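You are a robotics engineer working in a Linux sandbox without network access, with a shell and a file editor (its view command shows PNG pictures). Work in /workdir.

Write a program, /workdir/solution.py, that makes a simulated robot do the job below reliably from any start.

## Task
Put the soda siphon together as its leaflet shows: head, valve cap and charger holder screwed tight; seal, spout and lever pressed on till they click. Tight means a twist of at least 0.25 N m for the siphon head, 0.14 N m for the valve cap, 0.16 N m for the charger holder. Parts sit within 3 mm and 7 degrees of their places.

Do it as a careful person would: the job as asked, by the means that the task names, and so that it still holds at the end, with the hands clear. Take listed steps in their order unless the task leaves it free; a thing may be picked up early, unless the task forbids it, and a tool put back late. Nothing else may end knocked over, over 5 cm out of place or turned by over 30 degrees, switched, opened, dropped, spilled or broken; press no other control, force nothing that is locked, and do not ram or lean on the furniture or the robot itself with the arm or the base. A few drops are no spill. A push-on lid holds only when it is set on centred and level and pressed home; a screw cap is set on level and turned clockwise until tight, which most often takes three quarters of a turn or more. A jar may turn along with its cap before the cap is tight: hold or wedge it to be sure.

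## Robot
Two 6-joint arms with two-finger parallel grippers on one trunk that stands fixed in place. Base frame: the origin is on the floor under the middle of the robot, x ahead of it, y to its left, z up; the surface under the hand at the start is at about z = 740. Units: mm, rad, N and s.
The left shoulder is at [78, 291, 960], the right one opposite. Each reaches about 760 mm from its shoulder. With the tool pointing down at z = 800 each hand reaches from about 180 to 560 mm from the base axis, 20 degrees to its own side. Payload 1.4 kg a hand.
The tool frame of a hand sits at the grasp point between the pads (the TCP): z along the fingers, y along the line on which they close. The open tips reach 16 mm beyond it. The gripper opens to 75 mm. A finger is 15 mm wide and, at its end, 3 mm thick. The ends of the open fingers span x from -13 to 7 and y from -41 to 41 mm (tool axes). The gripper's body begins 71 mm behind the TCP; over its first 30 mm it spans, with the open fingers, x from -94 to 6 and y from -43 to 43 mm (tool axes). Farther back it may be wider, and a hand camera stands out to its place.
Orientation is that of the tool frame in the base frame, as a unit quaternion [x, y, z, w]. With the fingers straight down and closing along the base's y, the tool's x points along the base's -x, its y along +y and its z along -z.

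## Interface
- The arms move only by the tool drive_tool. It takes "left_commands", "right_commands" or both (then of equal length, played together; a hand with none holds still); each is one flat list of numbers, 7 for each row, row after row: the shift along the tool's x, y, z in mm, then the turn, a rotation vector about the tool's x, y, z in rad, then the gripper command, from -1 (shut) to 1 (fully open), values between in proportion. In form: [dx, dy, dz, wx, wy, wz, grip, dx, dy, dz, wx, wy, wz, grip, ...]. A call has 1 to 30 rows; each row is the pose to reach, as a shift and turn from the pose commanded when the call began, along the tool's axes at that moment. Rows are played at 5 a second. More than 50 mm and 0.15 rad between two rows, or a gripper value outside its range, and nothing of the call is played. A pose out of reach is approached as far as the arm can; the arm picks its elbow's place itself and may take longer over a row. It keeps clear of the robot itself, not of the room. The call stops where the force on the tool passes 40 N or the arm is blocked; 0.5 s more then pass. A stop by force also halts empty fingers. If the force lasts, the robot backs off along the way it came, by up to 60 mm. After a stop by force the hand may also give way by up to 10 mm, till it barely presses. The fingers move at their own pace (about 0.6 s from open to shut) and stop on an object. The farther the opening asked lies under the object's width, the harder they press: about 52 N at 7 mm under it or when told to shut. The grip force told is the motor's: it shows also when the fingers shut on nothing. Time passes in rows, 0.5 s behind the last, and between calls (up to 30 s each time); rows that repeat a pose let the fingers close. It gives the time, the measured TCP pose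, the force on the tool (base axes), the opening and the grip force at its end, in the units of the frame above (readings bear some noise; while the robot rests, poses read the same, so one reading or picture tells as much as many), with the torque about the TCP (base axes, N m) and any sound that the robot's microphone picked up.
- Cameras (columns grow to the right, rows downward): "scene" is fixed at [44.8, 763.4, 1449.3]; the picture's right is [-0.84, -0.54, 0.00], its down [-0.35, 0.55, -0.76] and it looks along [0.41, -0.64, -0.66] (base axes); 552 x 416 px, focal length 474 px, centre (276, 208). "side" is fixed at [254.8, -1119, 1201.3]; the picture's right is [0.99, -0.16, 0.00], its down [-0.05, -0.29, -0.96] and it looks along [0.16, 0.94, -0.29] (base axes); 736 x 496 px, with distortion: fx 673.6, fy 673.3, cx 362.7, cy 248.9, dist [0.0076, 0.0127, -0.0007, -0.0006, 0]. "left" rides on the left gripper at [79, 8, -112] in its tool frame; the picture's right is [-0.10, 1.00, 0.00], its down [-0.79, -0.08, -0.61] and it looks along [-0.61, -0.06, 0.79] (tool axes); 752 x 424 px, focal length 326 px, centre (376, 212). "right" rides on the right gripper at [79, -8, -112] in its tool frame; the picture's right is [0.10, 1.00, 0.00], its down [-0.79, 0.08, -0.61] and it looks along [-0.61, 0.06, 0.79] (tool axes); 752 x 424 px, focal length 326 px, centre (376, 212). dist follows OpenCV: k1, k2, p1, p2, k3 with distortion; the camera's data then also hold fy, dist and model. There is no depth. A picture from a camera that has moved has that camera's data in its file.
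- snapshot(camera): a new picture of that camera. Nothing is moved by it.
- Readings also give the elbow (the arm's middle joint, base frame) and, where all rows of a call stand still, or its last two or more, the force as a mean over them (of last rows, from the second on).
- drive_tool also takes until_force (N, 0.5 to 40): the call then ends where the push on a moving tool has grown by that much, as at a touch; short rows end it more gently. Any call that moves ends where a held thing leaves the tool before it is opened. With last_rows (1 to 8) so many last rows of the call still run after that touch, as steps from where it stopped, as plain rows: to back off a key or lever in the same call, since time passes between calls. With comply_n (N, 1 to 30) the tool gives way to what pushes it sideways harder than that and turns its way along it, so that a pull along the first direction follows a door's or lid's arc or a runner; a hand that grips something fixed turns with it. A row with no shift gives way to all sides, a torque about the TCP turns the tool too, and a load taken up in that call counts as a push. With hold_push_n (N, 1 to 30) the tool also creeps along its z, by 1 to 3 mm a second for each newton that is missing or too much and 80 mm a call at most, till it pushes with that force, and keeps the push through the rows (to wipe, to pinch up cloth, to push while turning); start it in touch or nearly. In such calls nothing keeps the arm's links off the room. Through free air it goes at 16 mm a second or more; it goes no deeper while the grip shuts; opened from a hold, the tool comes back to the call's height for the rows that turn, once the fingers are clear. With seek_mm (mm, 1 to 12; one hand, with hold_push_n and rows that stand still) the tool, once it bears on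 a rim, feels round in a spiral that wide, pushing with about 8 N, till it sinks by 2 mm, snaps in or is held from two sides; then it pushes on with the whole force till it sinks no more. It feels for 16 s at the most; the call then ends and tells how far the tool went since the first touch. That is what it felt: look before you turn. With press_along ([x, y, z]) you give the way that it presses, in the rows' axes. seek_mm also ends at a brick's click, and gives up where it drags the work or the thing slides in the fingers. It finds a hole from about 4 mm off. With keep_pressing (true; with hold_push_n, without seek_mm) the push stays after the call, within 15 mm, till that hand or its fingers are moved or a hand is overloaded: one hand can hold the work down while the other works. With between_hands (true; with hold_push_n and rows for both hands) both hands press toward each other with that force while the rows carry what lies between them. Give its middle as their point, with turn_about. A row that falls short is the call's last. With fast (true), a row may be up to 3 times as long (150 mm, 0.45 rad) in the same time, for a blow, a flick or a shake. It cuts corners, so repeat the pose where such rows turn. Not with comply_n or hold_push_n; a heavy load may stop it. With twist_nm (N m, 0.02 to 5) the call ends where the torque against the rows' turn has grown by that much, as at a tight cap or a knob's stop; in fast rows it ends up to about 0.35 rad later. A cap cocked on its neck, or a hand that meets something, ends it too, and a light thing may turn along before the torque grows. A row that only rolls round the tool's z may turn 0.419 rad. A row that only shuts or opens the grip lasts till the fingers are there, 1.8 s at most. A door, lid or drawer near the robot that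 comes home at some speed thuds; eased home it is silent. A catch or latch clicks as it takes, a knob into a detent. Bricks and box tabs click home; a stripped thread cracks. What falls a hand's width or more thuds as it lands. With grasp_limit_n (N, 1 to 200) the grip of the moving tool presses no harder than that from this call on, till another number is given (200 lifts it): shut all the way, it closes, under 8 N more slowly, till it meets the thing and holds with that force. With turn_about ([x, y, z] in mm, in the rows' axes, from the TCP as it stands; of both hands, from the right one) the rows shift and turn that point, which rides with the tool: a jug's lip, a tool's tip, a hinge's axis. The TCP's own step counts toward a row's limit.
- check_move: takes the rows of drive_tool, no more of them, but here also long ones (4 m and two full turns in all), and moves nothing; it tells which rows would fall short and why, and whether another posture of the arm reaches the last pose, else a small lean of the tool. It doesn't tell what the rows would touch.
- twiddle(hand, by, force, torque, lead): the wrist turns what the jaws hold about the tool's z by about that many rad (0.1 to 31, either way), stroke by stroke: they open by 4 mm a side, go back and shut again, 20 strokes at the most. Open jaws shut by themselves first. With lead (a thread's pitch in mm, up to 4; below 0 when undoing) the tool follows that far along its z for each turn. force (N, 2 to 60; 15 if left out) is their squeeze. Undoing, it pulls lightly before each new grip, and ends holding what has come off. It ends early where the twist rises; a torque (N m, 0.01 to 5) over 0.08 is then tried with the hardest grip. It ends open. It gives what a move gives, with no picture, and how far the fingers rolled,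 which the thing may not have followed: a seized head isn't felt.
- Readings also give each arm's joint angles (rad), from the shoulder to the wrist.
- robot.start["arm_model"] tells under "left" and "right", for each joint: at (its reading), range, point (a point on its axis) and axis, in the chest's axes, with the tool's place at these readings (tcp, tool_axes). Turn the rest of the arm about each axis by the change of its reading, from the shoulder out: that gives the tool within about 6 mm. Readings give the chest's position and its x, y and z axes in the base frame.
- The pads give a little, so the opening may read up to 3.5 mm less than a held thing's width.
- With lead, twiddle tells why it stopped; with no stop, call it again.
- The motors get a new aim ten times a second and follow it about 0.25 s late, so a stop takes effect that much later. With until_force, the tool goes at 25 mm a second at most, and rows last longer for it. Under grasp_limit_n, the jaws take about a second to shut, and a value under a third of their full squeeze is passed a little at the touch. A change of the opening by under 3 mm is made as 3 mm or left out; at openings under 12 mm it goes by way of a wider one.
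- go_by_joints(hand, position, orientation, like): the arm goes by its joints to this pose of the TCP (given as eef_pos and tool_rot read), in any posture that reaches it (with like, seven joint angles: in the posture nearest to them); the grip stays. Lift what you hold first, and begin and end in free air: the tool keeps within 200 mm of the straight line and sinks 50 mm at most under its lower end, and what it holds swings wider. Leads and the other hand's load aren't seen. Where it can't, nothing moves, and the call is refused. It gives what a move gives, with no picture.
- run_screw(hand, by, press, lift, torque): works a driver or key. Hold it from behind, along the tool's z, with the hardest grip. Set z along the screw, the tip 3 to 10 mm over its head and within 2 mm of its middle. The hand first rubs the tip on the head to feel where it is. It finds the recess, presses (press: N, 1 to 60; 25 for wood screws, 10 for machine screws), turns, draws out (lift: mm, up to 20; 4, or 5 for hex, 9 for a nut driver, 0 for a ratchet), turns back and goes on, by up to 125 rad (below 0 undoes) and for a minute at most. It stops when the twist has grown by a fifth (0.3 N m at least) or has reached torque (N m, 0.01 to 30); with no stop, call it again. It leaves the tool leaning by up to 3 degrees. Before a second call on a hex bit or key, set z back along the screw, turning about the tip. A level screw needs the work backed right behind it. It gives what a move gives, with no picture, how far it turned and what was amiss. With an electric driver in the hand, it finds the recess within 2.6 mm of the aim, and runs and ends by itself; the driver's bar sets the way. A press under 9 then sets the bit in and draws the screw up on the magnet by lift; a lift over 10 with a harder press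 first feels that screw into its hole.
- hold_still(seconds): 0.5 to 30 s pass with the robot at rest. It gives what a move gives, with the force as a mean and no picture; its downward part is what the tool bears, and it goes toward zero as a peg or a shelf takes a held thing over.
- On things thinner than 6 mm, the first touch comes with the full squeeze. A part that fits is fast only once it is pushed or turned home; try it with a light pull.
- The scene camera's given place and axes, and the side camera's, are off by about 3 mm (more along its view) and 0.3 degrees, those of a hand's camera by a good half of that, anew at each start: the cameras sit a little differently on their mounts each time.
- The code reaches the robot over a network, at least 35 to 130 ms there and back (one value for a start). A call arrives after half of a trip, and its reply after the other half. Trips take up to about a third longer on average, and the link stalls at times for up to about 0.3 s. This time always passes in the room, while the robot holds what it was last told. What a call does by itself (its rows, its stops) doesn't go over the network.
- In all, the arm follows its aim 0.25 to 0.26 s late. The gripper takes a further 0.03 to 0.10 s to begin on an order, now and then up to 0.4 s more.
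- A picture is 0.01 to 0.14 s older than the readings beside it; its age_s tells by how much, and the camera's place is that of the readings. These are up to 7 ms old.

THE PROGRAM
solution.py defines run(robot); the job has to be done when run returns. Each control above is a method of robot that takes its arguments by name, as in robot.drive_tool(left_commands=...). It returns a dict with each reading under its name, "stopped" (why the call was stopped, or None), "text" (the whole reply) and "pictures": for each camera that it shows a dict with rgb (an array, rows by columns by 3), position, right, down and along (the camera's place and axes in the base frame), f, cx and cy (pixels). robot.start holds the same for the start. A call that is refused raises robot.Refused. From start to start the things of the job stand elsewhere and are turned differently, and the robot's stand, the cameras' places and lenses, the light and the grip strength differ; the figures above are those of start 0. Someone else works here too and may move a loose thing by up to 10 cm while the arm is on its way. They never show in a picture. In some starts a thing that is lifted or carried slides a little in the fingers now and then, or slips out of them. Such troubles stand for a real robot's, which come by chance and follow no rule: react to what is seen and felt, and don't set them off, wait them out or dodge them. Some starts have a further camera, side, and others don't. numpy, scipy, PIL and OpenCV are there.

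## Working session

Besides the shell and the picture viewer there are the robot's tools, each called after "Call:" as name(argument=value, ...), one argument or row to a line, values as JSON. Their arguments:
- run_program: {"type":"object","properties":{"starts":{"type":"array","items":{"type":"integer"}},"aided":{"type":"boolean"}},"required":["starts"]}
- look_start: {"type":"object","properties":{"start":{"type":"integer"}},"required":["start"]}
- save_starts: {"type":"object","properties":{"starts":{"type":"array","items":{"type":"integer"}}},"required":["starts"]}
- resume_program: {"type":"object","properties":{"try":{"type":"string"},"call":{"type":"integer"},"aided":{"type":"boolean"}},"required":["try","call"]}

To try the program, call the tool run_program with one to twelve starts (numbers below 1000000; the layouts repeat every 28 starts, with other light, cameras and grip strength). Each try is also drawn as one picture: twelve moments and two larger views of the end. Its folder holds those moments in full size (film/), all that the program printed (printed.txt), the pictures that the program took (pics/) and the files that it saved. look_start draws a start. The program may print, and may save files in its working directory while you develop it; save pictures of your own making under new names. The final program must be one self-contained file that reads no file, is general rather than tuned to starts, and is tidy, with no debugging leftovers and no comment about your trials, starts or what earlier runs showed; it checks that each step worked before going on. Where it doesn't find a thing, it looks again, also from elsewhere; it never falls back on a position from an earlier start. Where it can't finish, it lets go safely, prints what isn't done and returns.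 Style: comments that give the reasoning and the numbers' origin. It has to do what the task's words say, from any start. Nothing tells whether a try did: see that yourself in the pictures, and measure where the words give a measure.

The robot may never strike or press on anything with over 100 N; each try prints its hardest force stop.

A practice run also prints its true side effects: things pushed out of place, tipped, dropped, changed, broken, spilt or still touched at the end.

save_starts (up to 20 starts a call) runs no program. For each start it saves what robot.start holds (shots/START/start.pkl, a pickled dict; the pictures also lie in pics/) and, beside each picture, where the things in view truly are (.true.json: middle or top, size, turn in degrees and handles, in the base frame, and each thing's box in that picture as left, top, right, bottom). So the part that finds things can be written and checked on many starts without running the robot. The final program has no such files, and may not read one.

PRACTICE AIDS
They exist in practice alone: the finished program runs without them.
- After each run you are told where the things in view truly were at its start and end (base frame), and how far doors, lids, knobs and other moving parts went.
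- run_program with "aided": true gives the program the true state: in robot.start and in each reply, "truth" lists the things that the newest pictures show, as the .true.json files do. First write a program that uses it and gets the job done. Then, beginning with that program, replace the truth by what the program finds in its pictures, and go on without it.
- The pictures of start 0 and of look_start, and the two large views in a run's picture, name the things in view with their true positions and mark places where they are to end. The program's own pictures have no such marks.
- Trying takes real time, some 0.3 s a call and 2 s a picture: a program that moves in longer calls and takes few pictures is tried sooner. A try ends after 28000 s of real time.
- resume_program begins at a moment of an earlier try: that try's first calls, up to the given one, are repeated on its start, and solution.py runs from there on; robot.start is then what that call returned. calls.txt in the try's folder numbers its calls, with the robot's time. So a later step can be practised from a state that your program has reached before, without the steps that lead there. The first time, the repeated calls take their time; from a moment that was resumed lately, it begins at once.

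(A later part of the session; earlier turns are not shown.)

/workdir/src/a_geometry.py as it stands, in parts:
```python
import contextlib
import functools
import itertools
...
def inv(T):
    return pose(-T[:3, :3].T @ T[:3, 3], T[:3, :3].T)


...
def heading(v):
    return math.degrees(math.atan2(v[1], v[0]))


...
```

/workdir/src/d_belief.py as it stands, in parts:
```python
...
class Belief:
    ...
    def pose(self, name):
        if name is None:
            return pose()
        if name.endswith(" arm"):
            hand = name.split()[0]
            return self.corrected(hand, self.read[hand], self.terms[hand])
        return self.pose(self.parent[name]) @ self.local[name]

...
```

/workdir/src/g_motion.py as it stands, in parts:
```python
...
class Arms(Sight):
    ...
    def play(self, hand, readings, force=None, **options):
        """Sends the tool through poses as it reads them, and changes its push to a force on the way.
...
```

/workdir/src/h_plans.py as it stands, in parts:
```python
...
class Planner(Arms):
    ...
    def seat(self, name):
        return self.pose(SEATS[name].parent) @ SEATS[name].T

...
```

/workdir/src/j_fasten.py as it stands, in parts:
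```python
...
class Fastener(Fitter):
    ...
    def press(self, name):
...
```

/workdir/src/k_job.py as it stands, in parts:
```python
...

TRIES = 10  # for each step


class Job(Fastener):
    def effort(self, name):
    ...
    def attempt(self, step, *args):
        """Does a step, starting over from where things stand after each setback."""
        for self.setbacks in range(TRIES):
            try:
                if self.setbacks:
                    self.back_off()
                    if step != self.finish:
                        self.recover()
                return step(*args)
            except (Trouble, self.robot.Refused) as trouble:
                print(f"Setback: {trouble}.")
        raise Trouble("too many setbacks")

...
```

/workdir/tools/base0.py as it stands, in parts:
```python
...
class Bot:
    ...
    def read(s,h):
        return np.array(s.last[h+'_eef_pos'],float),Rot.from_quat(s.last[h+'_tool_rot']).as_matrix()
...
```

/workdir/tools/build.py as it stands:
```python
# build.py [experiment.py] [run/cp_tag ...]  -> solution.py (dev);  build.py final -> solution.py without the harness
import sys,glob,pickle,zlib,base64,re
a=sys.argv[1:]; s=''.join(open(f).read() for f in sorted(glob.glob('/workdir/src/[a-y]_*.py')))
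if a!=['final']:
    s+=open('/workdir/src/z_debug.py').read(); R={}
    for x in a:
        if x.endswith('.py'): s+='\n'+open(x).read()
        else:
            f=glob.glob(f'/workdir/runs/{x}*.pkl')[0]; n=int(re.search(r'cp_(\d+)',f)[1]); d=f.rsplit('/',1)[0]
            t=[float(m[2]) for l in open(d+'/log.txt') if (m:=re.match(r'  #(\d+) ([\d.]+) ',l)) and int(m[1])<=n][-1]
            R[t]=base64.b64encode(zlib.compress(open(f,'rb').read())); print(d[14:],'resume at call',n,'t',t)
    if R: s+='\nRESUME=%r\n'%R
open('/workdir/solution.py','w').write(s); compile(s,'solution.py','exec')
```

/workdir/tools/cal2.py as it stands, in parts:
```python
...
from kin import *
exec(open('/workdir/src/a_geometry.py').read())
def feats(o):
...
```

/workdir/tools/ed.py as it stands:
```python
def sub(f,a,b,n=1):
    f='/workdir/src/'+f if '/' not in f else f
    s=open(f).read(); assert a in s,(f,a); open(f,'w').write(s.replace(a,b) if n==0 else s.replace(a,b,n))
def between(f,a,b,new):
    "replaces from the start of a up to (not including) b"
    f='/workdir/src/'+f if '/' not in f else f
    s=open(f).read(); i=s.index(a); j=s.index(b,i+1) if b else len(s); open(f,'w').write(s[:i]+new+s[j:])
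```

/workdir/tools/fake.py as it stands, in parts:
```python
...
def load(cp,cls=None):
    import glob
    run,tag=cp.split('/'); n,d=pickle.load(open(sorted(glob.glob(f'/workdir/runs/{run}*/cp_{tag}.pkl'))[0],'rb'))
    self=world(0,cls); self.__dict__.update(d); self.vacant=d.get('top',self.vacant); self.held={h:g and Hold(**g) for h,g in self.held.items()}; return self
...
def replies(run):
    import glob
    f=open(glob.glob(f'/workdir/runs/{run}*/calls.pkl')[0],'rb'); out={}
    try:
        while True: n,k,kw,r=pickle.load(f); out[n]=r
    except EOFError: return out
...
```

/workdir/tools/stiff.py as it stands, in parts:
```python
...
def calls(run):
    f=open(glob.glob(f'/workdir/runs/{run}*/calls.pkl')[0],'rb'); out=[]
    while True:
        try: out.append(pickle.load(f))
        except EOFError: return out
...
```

```bash
cd /workdir; export OPENBLAS_NUM_THREADS=1; python - <<'E'
exec(open('tools/ed.py').read())
sub('a_geometry.py','import contextlib\n','''"""Puts a soda siphon together as its leaflet shows.

The order is that of the leaflet: collar, level sleeve, riser tube, gasket, head (screwed), piston, spring,
valve cap (screwed), spout and seal (pressed on), charger, charger holder (screwed), lever (pressed on).

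The arms lie some millimetres and degrees off their readings, far more than the parts have play. So all
is done by sight: the parts' outlines are fitted to the pictures of the hand cameras, and one filter learns
from them both where things are and how the arms err. Each part is picked up, set down again if it needs
another grasp, and brought to its seat while the other hand's camera watches from the side. It is then
checked to sit, and screwed or pressed home. After any setback the hands back off, whatever has strayed
is sought again, and the step goes on from where things stand.

Lengths are in mm, forces in N, torques in N m.
"""

import contextlib
''')
sub('k_job.py','''            except (Trouble, self.robot.Refused) as trouble:
''','''            except (Trouble, self.robot.Refused, *DEGENERATE) as trouble:
''')
sub('k_job.py','''TRIES = 10  # for each step
''','''TRIES = 10  # for each step
# What a useless picture or an awkward pose may do to the reckoning. Another look or grasp is the cure for that too.
DEGENERATE = (ArithmeticError, ValueError, IndexError, cv2.error)
''')
E
cat tools/t_dry.py; cat tools/full.py; (timeout 500 python tools/t_dry.py 0 3 2>&1 | tail -15)
```

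```text
# dry run of the whole job with perfect arms and no pictures: finds exceptions, missing plans and routes
exec(open('/workdir/tools/fake.py').read())
import traceback
EDGE={0:230,1:280,2:280,4:320,5:220,6:270,7:310,9:270,10:270,11:370,12:270,15:220,16:220,17:220}
class Fake:
    class Refused(Exception): pass
    def __init__(s,w): s.w=w; s.T={h:w.read[h] for h in SIDE}; s.g=dict.fromkeys(SIDE,75.); s.t=0; s.n=0; s.width=0; s.turned=0; s.catch=0; s.cmd=dict(s.T); s.push=False
    def drive_tool(s,**kw):
        h='left' if 'left_commands' in kw else 'right'; rows=np.reshape(kw[h+'_commands'],(-1,7)); s.n+=1; s.t+=len(rows)/5+.7; stop=None; text=''
        assert len(rows)<=30; P=[pose()]+[pose(r[:3],rot(r[3:6])) for r in rows]
        for a,b in zip(P,P[1:]):
            d=gap(a,b)
            if np.linalg.norm(d[:3])>50 or np.linalg.norm(d[3:])>.15: raise s.Refused(f'row too long {d}')
        if not(s.w.force[h].any() or s.push): 
            for p in P:
                if leeway(joints(h,s.T[h]@p))<-.05: print('   beyond limits',joints(h,s.T[h]@p)); break
        if not s.push: s.T[h]=s.T[h]@P[-1]
        want=(rows[-1,6]+1)*37.5; s.g[h]=want if want>1 else s.width-1
        if 'twist_nm' in kw:
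            s.turned+=1
        r=dict(stopped=stop,text=text,time_s=s.t,heard='snap' if s.push and s.w.force[h][2]<-15 else '')
        for k in SIDE:
            r.update({k+'_eef_pos':s.T[k][:3,3],k+'_tool_rot':Rotation.from_matrix(s.T[k][:3,:3]).as_quat(),k+'_joint angles':np.insert(joints(k,s.T[k]),2,0),k+'_gripper_width':s.g[k],k+'_ft_force':np.zeros(3),k+'_ft_torque':np.array([0,0,.7])})
        return r
class Dry(Job):
    def look(s,hands,*wanted): s.robot.n+=len(hands); return dict.fromkeys(wanted,True)
    def snap(s,h): s.robot.n+=1
    def see(s,p,wanted,others=True): return dict.fromkeys(wanted,True)
    def squeeze(s,name,hand,width,force): s.robot.width=width; super().squeeze(name,hand,width,force)
    def bear(s,h,f):
        s.robot.push=True; r=super().bear(h,f); s.robot.push=False; return r
    def lower(s,name,goal,aside):
        s.robot.catch+=1
        if s.robot.catch<=CATCH: super().lower(name,SEATS[name].entry,aside); return False
        s.robot.catch=0; return super().lower(name,goal,aside)
    def pick(s,m,g): s.out.append(f'{m[:3]} {g.hand[0]}{g.cost:.1f}/{angle(g.T[:3,2],-UP):.0f}'); super().pick(m,g)
    def turn_siphon(s,d): s.out.append(f'turn{d}'); super().turn_siphon(d)
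    def fetch(s,m):
        try: super().fetch(m)
        except Trouble as e:
            pickle.dump((0,{k:v for k,v in s.__dict__.items() if k not in('robot','last','chance','held')}),open(f'/tmp/fetch{n}{m}.pkl','wb')); raise
    def seek(s,m): s.strayed.discard(m)
    def draw_in(s,m): s.out.append('DRAW'); super().draw_in(m)
    def low_way(s,h,g,k):
        p=super().low_way(h,g,k); s.out.append('low '+(str([int((T@s.local['bottle'])[2,3]-TABLE) for T in p[::3]]).replace(' ','') if p else 'NONE')); return p
    def find_swing(s,*a): pass
    def verify(s,*a): pass
    def recover(s): s.strayed.clear()
    def view(s,*a):
        v=super().view(*a)
        if not v: s.out.append('NOVIEW')
        return v
    def screw(s,m):
        s.robot.turned=0; super().screw(m)
    def tighten(s,h,mid,tq,d):
        m=[m for m in THREADS if m in s.seated and m not in s.done][0]; t,most=super().tighten(h,mid,tq+(s.wound<1080),d); s.out.append(f'w{s.wound:.0f}+{t:.0f}')
        return t,most*(s.wound>=1080)
_route=Room.route
def route(s,a,b,m):
    try: return _route(s,a,b,m)
    except Trouble:
        print('   route',s.hand,[x.name for x in traceback.extract_stack()][-6:-2],a,b,'clear',round(s.clearance_at(a),1),round(s.clearance_at(b),1),'out',outreach(a).round(),outreach(b).round(),chain(s.hand,a)[0][:3,3],chain(s.hand,b)[0][:3,3])
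        w=s.sight; pickle.dump((0,{k:v for k,v in w.__dict__.items() if k not in('robot','last','chance','held')}|dict(held=dict.fromkeys(SIDE),ab=(s.hand,a,b))),open(f'/tmp/route{n}.pkl','wb')); raise
Room.route=route
CATCH=int(sys.argv[1])
import glob
for n in sys.argv[2:]:
    if n.isdigit():
        n=int(n); w=world(n,Dry)
        for h in SIDE: w.errors[h][:]=0
        near=min(w.pose(m)[0,3] for m in w.things()); w.vacant=PLACES[...,0]>EDGE.get(n,max(near-70,200))
    else:
        w=load(n+'/'+sorted(glob.glob(f'/workdir/runs/{n}/cp_*_move_bottle_.pkl'),key=len)[0].split('cp_')[1][:-4],Dry); w.wound=w.firm=0
    t0=time.time(); w.out=[]; w.force={h:np.zeros(3) for h in SIDE}; w.robot=Fake(w); TRIES=4
    try:
        w.attempt(w.move_bottle); w.out[-1:]=[f'{x}>{w.pose("bottle")[:2,3].round()}' for x in w.out[-1:]]
        for m in SEATS:
            w.clicked=False
            try:
                if m not in w.parent: raise Trouble('?')
                w.attempt(w.mount,m)
            except Trouble as e:
                w.out.append(m.upper()+' FAILED'); w.add(m,SEATS[m].parent,SEATS[m].T,np.zeros((6,6))); w.seated.add(m); w.done.append(m); w.held=dict.fromkeys(SIDE); w.strayed.clear()
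        w.attempt(w.finish)
    except Exception: traceback.print_exc()
    print(n,' | '.join(w.out),f'cpu {time.time()-t0:.0f} robot {w.robot.t:.0f} calls {w.robot.n}',flush=True)
_run = run
@brief
def run(robot):
    global Job
    J = Job; job = start(robot, J); Job = lambda robot: job
    try: _run(robot)
    finally: Job = J; print('time', job.last['time_s'], 'calls', job.robot.n)
   route right ['press', 'watch', 'view', 'view'] [-0.5  -0.04  1.65  1.29  1.58  0.03] [ 1.22 -0.64  2.25  0.64  1.85  0.32] clear 50.0 26.0 out 275.0 168.0 [ 300. -430. 1030.] [ 181.51  -59.48 1037.18]
3 bot l1.5/30 | low [25,20,20,20,20,20,26,35,35,36,39,40,40,40,35,23]>[300. -80.] | col l2.5/20 | sle l2.6/30 | ris l3.7/80 | gas l7.6/40 | hea l2.9/30 | w1040+44 | w1084+0 | pis l3.2/50 | spr r3.7/20 | cap r2.4/20 | w1040+44 | w1084+0 | spo l3.9/90 | spo l4.6/80 | sea r4.1/20 | cha r0.9/20 | hol r4.7/130 | hol l1.5/90 | w1040+18 | w1057+18 | w1075+18 | w1093+-0 | lev r7.1/40 cpu 106 robot 1728 calls 1164
```

```bash
cd /workdir; sed -n 260,503p src/i_skills.py
```

```text
            self.step(hand, 30 * UP)
            raise Trouble(f"the {name} doesn't come down on the table")
        T = shift(*off[:2], TABLE - lowest(name, T)) @ T
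        self.let_go(name, None, T, resting_spread(name, T, 4, 4), PLAY)
        self.withdraw(hand, BACK)
        self.loosen(hand, sigmas(2, 0.3))
        if not self.look([hand], name).get(name):
            self.seek(name)

    def hemming(self, spot):
        """The cost of the parts that would be hard to take, each in its turn, if the siphon were built at a spot."""
        cost = 0
        with contextlib.ExitStack() as stack:
            stack.enter_context(self.supposing("bottle", shift(*spot, TABLE)))
            for name in SEATS:
                cost += np.clip(OnTable(self, self.rooms(), name, self.pose(name), families(name)).least() - 6, 0, 15)
                stack.enter_context(self.supposing(name, self.seat(name)))
        return cost

    def move_bottle(self):
        """Stands the bottle where both arms can work on it, and it is in the way of as little as may be."""
        if self.parent["bottle"]:
            return self.set_down("bottle")
        self.need("bottle")
        rooms, kinds, spots = self.rooms(), families("bottle"), list(itertools.islice(self.free_spots("bottle"), 6))
        here, *stations = [OnTable(self, rooms, "bottle", T, kinds)
                           for T in [self.pose("bottle")] + [shift(*spot, TABLE) for spot in spots]]
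        stays = [math.dist(spot, here.T[:2, 3]) < 25 for spot in spots]
        _, index = cheapest(2 * np.arange(len(spots)), lambda k: (
            self.hemming(spots[k]) if stays[k] or transfer(here, stations[k]) else np.inf), 6)
        if index is not None and not stays[index]:
            self.pick("bottle", transfer(here, stations[index]))
            self.set_down("bottle", stations[index].T)

    def draw_in(self, name):
        """Draws a low part to where it can be taken, with the shut fingertips on its middle or in its hole.

        With the camera rolled to the side, they reach some 40 mm farther than any grasp. They steepen on the way,
        so that the palm passes over what stands nearer.
        """
        start, over = self.pose(name), apply(self.pose(name), SHAPES[name].middle) + 50 * UP
        hand, sunk = self.free_hand(over), SHAPES[name].cast(start, over, -UP[None])[0][0]
        tip = pose((*over[:2], max(over[2] - sunk, TABLE + 5))) @ turn("z", heading(over - shoulder(hand)))
        tools = np.array([[tip @ turn("z", yaw) @ turn("y", steeper - lean) @ DOWN @ turn("z", roll) @ shift(z=-16)
                           for yaw in range(-20, 21, 10) for lean in range(30, 61, 5) for roll in (-90, -70, 70, 90)]
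                          for steeper in (0, 6, 12)])
        room, options = Room(self, hand, name, OTHER[hand]), []
        for far, veer in itertools.product((40, 70), range(-60, 61, 20)):
            shifts = np.array([pose(-far * share * (tip @ turn("z", veer))[:3, 0]) for share in (0, 0.5, 1)])
            ways = np.array([tools[0] @ shift(z=-BACK), *shifts[:, None] @ tools])
            postures = self.posture(hand, ways)
            cost, index = cheapest(strain(postures).max(axis=0) + self.whim(ways.shape[1]), lambda k: crowding(min(
                room.clearance(T, q, 1) for T, q in zip(ways[:, k], postures[:, k]))), 20)
            if index is not None and min(room.tree.query(apply(T @ start, SHAPES[name].skin))[0].min() for T in shifts[1:]) > 5:
                taking = OnTable(self, self.rooms(name), name, shifts[-1] @ start, families(name)).least()
                options.append((cost + min(taking, 15 + abs(veer) / 20), shifts[-1], ways[:, index]))
        if not options:
            raise Trouble(f"the {name} is out of reach")
        _, drawn, (near, first, _, last) = min(options, key=lambda option: option[0])
        self.park(OTHER[hand])
        self.travel(hand, near, 1)
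        self.close_in(name, hand, inv(start) @ first, 1, (BACK, 18))
        self.slide(hand, last @ inv(first) @ self.pose(hand), 5)
        self.slide(hand, shift(z=25) @ self.pose(hand))
        self.local[name] = drawn @ self.local[name]
        self.seek(name)

    def fetch(self, name):
        """Takes a part in hand so that it can be fitted, by way of the table if need be."""
        for good in (6, 12, 99):
            tall = highest(name, self.pose(name)) > TABLE + 40
            ways = [(1, 0), (0.45, 0)] + ([(0.45, 25), (0.45, -25)] if tall else [])
            plans = (self.plan(name, *way, good) for way in ways)
            grasp, stop = next((plan for plan in plans if plan[0]), (None, None))
            if grasp:
                self.pick(name, grasp)
                if stop is None:
                    return
                self.set_down(name, stop.T)
            elif self.setbacks and not tall:
                self.draw_in(name)
            else:
                self.strayed.add(name)  # it may not lie quite as it seemed to
                raise Trouble(f"there is no way to take the {name}")
        raise Trouble(f"the {name} doesn't come to lie as it should")


# ---------------------------------------------------------------------------
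# Fitting the parts
# ---------------------------------------------------------------------------

class Fitter(Hands):
    def __init__(self, robot):
        super().__init__(robot)
        self.done = []  # the parts that need nothing more
        self.wound = self.firm = 0  # since a part was set on: the degrees it was screwed, and its firm twists or pushes

    def tool_for(self, name, height, aside=(0, 0, 0), spun=None):
        """The tool's pose that has the held part above its seat."""
        seat = self.seat(name)
        if name in SPINS:
            seat = seat @ turn("z", heading((inv(seat) @ (self.pose(name) if spun is None else spun))[:3, 0]))
        return pose(aside) @ seat @ shift(z=height) @ inv(self.local[name])

    def watch(self, hand, spot, drop, anew=False):
        """Brings the other hand's camera to see a spot from the side, leaving this hand room to go down."""
        other = OTHER[hand]
        lines = [spot - self.pose(each + " eye")[:3, 3] for each in [hand] + [other, other] * anew]
        self.view(other, spot, 12, lines, drop)

    def carry(self, name):
        """Takes a held part to just above its entry, with the other hand watching."""
        hand, entry, T = self.parent[name], SEATS[name].entry, self.aim(OnSeat, name, self.seat(name))
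        if T is None:
            self.set_down(name)
            raise Trouble(f"the {name} can't be fitted as it was held")
        self.park(OTHER[hand])
        self.travel(hand, self.tool_for(name, entry + HOVER + 3, spun=T))
        self.watch(hand, apply(T, (0, 0, entry + 3)), self.height(name))

    def sight(self, name, doubt):
        """Looks with both cameras at a held part and its seat, which may both have moved; tells whether the part shows."""
        hand, base = self.parent[name], SEATS[name].parent
        pictures = [self.snap(hand), self.snap(OTHER[hand])]
        self.unsettle(name, 0.3)
        self.verify(name, pictures)
        for share in (doubt, 3, 6):
            self.unsettle(name, share)
            self.unsettle(base, share / 2)
            seen = [self.see(picture, (name, base)) for picture in pictures]
            part, seat = ({each.get(thing) for each in seen} - {None} for thing in (name, base))
            if False not in part and seat != {False}:
                break
        # The pads are 10 mm wide, so a fit that has the part's axis farther than that from them has gone astray.
        if np.hypot(*apply(inv(self.local[name] @ self.held[hand].frame), (1, 0, 11))[:2]) > 12:
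            self.add(name, hand, self.as_picked, np.diag(sigmas(1.5, 3) ** 2))
            self.loosen(hand, sigmas(3, 0.5))
            raise Trouble(f"the {name} was mistaken for something else")
        if seat == {False}:
            raise self.miss("bottle")
        if part == {False} or angle(self.pose(name)[:3, 2], UP) > 12:
            raise Trouble(f"the {name} has turned in the fingers")
        return True in part

    def lower(self, name, goal, aside):
        """Lowers a held part towards a height above its seat; tells whether it got there.

        The arm is a spring of 1 to 3 N/mm, so a part that is caught shows as a lag behind the command, as a force,
        or by being pushed aside. Short steps keep all that small: 2 N sideways would tip the bottle.
        """
        hand, entry, lag, forces = self.parent[name], SEATS[name].entry, -1.0, []  # friction takes up the first mm
        while (now := self.height(name)) > goal + 0.6:
            way = self.astray(name) + aside[:2]
            if np.linalg.norm(way) > 2.5 and len(forces) > 1 and now < entry + 1:
                return False
            down = 1.5 if now > entry - 4 or now < goal + 3 or lag > 1 else 8 if goal + 16 < now < entry - 16 else 2.5
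            if entry + 1 < now < entry + 3.5 and np.linalg.norm(way) > 0.7 and len(forces) < 5:
                down = 0.5  # it waits above the rim till it is centred
            reply = self.step(hand, (*np.clip(0.7 * way, -1.2, 1.2) * (lag < 1), -down), max(down / 3, 1.6))
            lag = max(0.8 * lag + down - (now - self.height(name)), 0)
            forces.append(reply[hand + "_ft_force"][2])
            if lag > 2.3 or (len(forces) > 2 and forces[-1] > np.median(forces[:-1]) + 4):
                return False
        return True

    def insert(self, name):
        """Pecks at a seat till the part goes in as far as the fingers allow.

        The closest fits have 0.4 mm of play, and both the pictures and each move are off by about as much. So a
        part that is caught is lifted and tried again close by, in a widening pattern and with other views of it.
        """
        hand, seat = self.parent[name], SEATS[name]
        level, shows = seat.entry, self.sight(name, 1.5)
        self.slide(hand, self.tool_for(name, level + HOVER), 6)
        for peck in range(16):
            if peck % 4 == 3 or not shows:
                self.slide(hand, self.tool_for(name, seat.entry + HOVER), 6)
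                self.watch(hand, apply(self.seat(name), (0, 0, seat.entry + 3)), self.height(name), True)
                level = seat.entry
            aside = 0.17 * math.sqrt(peck) * turn("z", 137.5 * peck)[:3, 0]
            self.slide(hand, self.tool_for(name, level + 4.5, aside), 4)
            shows = self.sight(name, 0.6 if peck else 0.3)
            if not shows and level == seat.entry:
                continue
            self.slide(hand, self.tool_for(name, level + 4, aside), 4)
            goal = release_height(name, inv(self.local[name]), self.held[hand].width)
            if goal > max(seat.mouth - 1.5, seat.loose):
                raise Trouble(f"the {name} is gripped too low to go in")
            # A part that is deep in a bore may as well drop the last bit.
            enough = min(goal + max(seat.rim / 14, 2), seat.mouth - 1)
            if self.lower(name, goal, aside) or self.height(name) < enough:
                # A light part may have been pushed up between the pads instead.
                self.sight(name, 1)
                if self.height(name) < enough and np.linalg.norm(self.astray(name)) < 2.7:
                    return
            self.step(hand, 4 * UP, 2)
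            level, shows = min(self.height(name) + 8, seat.entry), True
        raise Trouble(f"the {name} doesn't go in")

    def proud(self, name):
        """How far above its seat a part stands that has been set on but not yet fastened."""
        return 0 if name in CLICKS and self.clicked else SEATS[name].loose

    def release(self, name):
        """Lets a part go in its seat, and checks that it stays there."""
        hand = self.parent[name]
        T = self.tool_for(name, self.proud(name)) @ self.local[name]
        # A spout or lever droops by 6 degrees on its pin, and may swing on it.
        spread = sigmas((0.7, 0.7, 2), (1.5, 1.5, 3) if name in SPINS else (2, 5, 0))
        wide = min(self.held[hand].width + 2 * PLAY, OPEN)
        roomy = Room(self, hand).clearance(self.pose(hand), self.q[hand], wide) > 4
        self.let_go(name, SEATS[name].parent, T, np.diag(spread ** 2), PLAY if roomy else 3)
        self.set_on.add(name)
        self.wound = self.firm = 0
        self.withdraw(hand, 35)
        self.check(name, [hand, OTHER[hand]])

    def sits(self, name, hands):
        """Whether a part is seen to be set on as it should, or is hidden in its seat."""
        def looks():
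            if hands:
                yield hands
                self.loosen(name, sigmas((1.5, 1.5, 5), 5))
                yield hands
            spot = apply(self.seat(name), (0, 0, SEATS[name].entry))
            hand = self.free_hand(spot)
            for _ in self.close_views(hand, spot, 15):
                yield [hand]

        shown = False
        for cameras in looks():
            seen = self.look(cameras, name, SEATS[name].parent).get(name)
            shown, off = seen or (shown and seen is None), inv(self.seat(name)) @ self.pose(name)
            # A part on its way home is no worse off than one that has just been set on.
            if ((seen is not False or name in self.presumed) and np.abs(off[:2, 3]).max() < 2.7
                    and -2.7 < off[2, 3] < self.proud(name) + 2.7 and angle(off[:3, 2], UP) < SEATS[name].droop):
                self.seated.add(name)
                return True
        self.seated.discard(name)
        if not shown:
            self.strayed.add(name)
        return False

    def check(self, name, hands):
```

```bash
cd /workdir; export OPENBLAS_NUM_THREADS=1; grep -n -A12 "def snap\|def take" src/g_motion.py; grep -n -A10 "^def load" tools/fake.py; cat > /tmp/t_rp.py <<'E'
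exec(open('/workdir/tools/fake.py').read())
import glob
class Stop(Exception): pass
class Replay:
    class Refused(Exception): pass
    def __init__(s,d,n):
        s.d,s.n,s.c=d,n,{}; f=open(d+'/calls.pkl','rb')
        try:
            while True: k,_,_,r=pickle.load(f); s.c[k]=r
        except EOFError: pass
        s.last=s.c[max(k for k in s.c if k<=n)]
    def snapshot(s,camera):
        s.n+=1
        return dict(s.last,pictures={camera:dict(rgb=np.array(Image.open(f'{s.d}/r{s.n:04d}.png').convert('RGB')),f=326.2,cx=376,cy=212)})
    def drive_tool(s,**kw):
        s.n+=1
        if s.n not in s.c: raise Stop(f'out of step at {s.n}')
        s.last=s.c[s.n]; return s.last
for run_ in sys.argv[1:]:
    d='/workdir/runs/'+run_; f=sorted(glob.glob(d+'/cp_*_press_spout.pkl'))[0]; tag=f.split('cp_')[1][:-4]
    w=load(run_+'/'+tag,Job); w.robot=Replay(d,int(tag.split('_')[0])); w.last=w.robot.last
    L=w.look
    def look(hands,*a):
        r=L(hands,*a); D=inv(w.seat('spout'))@w.pose('spout'); print(run_,w.robot.n,min(w.grip.values()),r.get('spout'),'yaw',round(heading(D[:3,0]),1),'tilt',np.degrees(D[:2,2]).round(1)); return r
    w.look=look
    try: w.press('spout')
    except (Stop,FileNotFoundError,Trouble) as e: print(repr(e)[:80])
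E
python /tmp/t_rp.py 053_start3023 053_start3017 053_start3014 053_start3020 053_start2998
```

```text
140:    def take(self, reply):
141-        self.last = reply
142-        self.clicked |= any(sound in reply.get("heard", "") for sound in ("snap", "click"))
143-        for hand in SIDE:
144-            T = pose(reply[hand + "_eef_pos"], Rotation.from_quat(reply[hand + "_tool_rot"]).as_matrix())
145-            self.note(hand, T, np.delete(reply[hand + "_joint angles"], 2))
146-            self.opening[hand] = reply[hand + "_gripper_width"]
147-        return reply
148-
149:    def snap(self, hand):
150-        return self.develop(hand, self.robot.snapshot(camera=hand)["pictures"][hand])
151-
152-    def play(self, hand, readings, force=None, **options):
153-        """Sends the tool through poses as it reads them, and changes its push to a force on the way.
154-
155-        The poses count from the present reading, so a sag or a push stays.
156-        """
157-        forces = np.linspace(self.force[hand], self.force[hand] if force is None else force, len(readings) + 1)
158-        sent, *goals = [leading(hand, T, push) for T, push in zip([self.read[hand], *readings], forces)]
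159-        grip = 2 * self.grip[hand] / OPEN - 1
160-        rows = [float(value) for T in inv(sent) @ goals for value in (*T[:3, 3], *rotvec(T), grip)]
161-        reply = self.take(self.robot.drive_tool(**{hand + "_commands": rows}, **options))
20:def load(cp,cls=None):
21-    import glob
22-    run,tag=cp.split('/'); n,d=pickle.load(open(sorted(glob.glob(f'/workdir/runs/{run}*/cp_{tag}.pkl'))[0],'rb'))
23-    self=world(0,cls); self.__dict__.update(d); self.vacant=d.get('top',self.vacant); self.held={h:g and Hold(**g) for h,g in self.held.items()}; return self
24-def why(w,name):
25-    rooms,kinds=w.rooms(),families(name)
26-    here,seat=OnTable(w,rooms,name,w.pose(name),kinds),OnSeat(w,rooms,name,w.seat(name),kinds)
27-    print(name,len(kinds),'families')
28-    for r,h in enumerate(SIDE):
29-        for k,f in enumerate(kinds):
30-            if np.isfinite(here.rough[r,k]+seat.rough[r,k]): print(h,k,f.hold.frame[:3,3],'lean',round(angle(f.poses[0][:3,2],-UP)),'c',round(f.cost,1),'low',seat.low[seat.starts[k]].round(1),'rough',here.rough[r,k].round(1),seat.rough[r,k].round(1),'best',round(here.best(h,k)[0],1),round(seat.best(h,k)[0],1))
053_start3023 929 29.4 True yaw -22.8 tilt [7.7 2.1]
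053_start3023 931 29.4 True yaw -22.4 tilt [7.4 2.7]
053_start3023 936 0 True yaw -16.2 tilt [7.2 2.8]
FileNotFoundError(2, 'No such file or directory')
053_start3017 904 29.4 True yaw -1.8 tilt [ 4.4 -0.3]
053_start3017 906 29.4 True yaw 0.1 tilt [5.6 0. ]
053_start3017 911 0 True yaw -1.0 tilt [7.7 0.8]
053_start3017 914 0 True yaw 0.1 tilt [1.1 0.5]
053_start3017 921 29.4 True yaw -3.6 tilt [0.6 2. ]
Trouble('the right arm was held back')
053_start3020 1124 29.4 True yaw 1.8 tilt [3.9 1.9]
053_start3020 1126 29.4 True yaw 5.9 tilt [4.4 2.3]
053_start3020 1131 0 True yaw 5.9 tilt [3.8 3.6]
053_start3020 1134 0 True yaw 0.4 tilt [-0.7 -0.3]
053_start3020 1142 29.4 True yaw -2.8 tilt [-0.  1.]
Trouble('the left arm was held back')
```

```bash
cd /workdir; rm -rf /tmp/src_bak15; cp -r src /tmp/src_bak15; python tools/build.py final; python -m py_compile solution.py; python - <<'E'
import ast,re,collections
s=open('/workdir/solution.py').read(); t=ast.parse(s)
defs=[n.name for n in ast.walk(t) if isinstance(n,(ast.FunctionDef,ast.ClassDef))]+[x.id for n in t.body if isinstance(n,ast.Assign) for tg in n.targets for x in ast.walk(tg) if isinstance(x,ast.Name)]+[a.asname or a.name for n in t.body if isinstance(n,(ast.Import,ast.ImportFrom)) for a in n.names]
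c=collections.Counter(re.findall(r'\w+',s))
print('unused:',[d for d in defs if c[d]<2])
E
cp solution.py /tmp/final_054.py; head -16 solution.py; df -h /workdir | tail -1
```

```text
unused: ['__len__', 'NOTHING']
"""Puts a soda siphon together as its leaflet shows.

The order is that of the leaflet: collar, level sleeve, riser tube, gasket, head (screwed), piston, spring,
valve cap (screwed), spout and seal (pressed on), charger, charger holder (screwed), lever (pressed on).

The arms lie some millimetres and degrees off their readings, far more than the parts have play. So all
is done by sight: the parts' outlines are fitted to the pictures of the hand cameras, and one filter learns
from them both where things are and how the arms err. Each part is picked up, set down again if it needs
another grasp, and brought to its seat while the other hand's camera watches from the side. It is then
checked to sit, and screwed or pressed home. After any setback the hands back off, whatever has strayed
is sought again, and the step goes on from where things stand.

Lengths are in mm, forces in N, torques in N m.
"""

import contextlib
/dev/vda        252G   27G   55G  34% /
```

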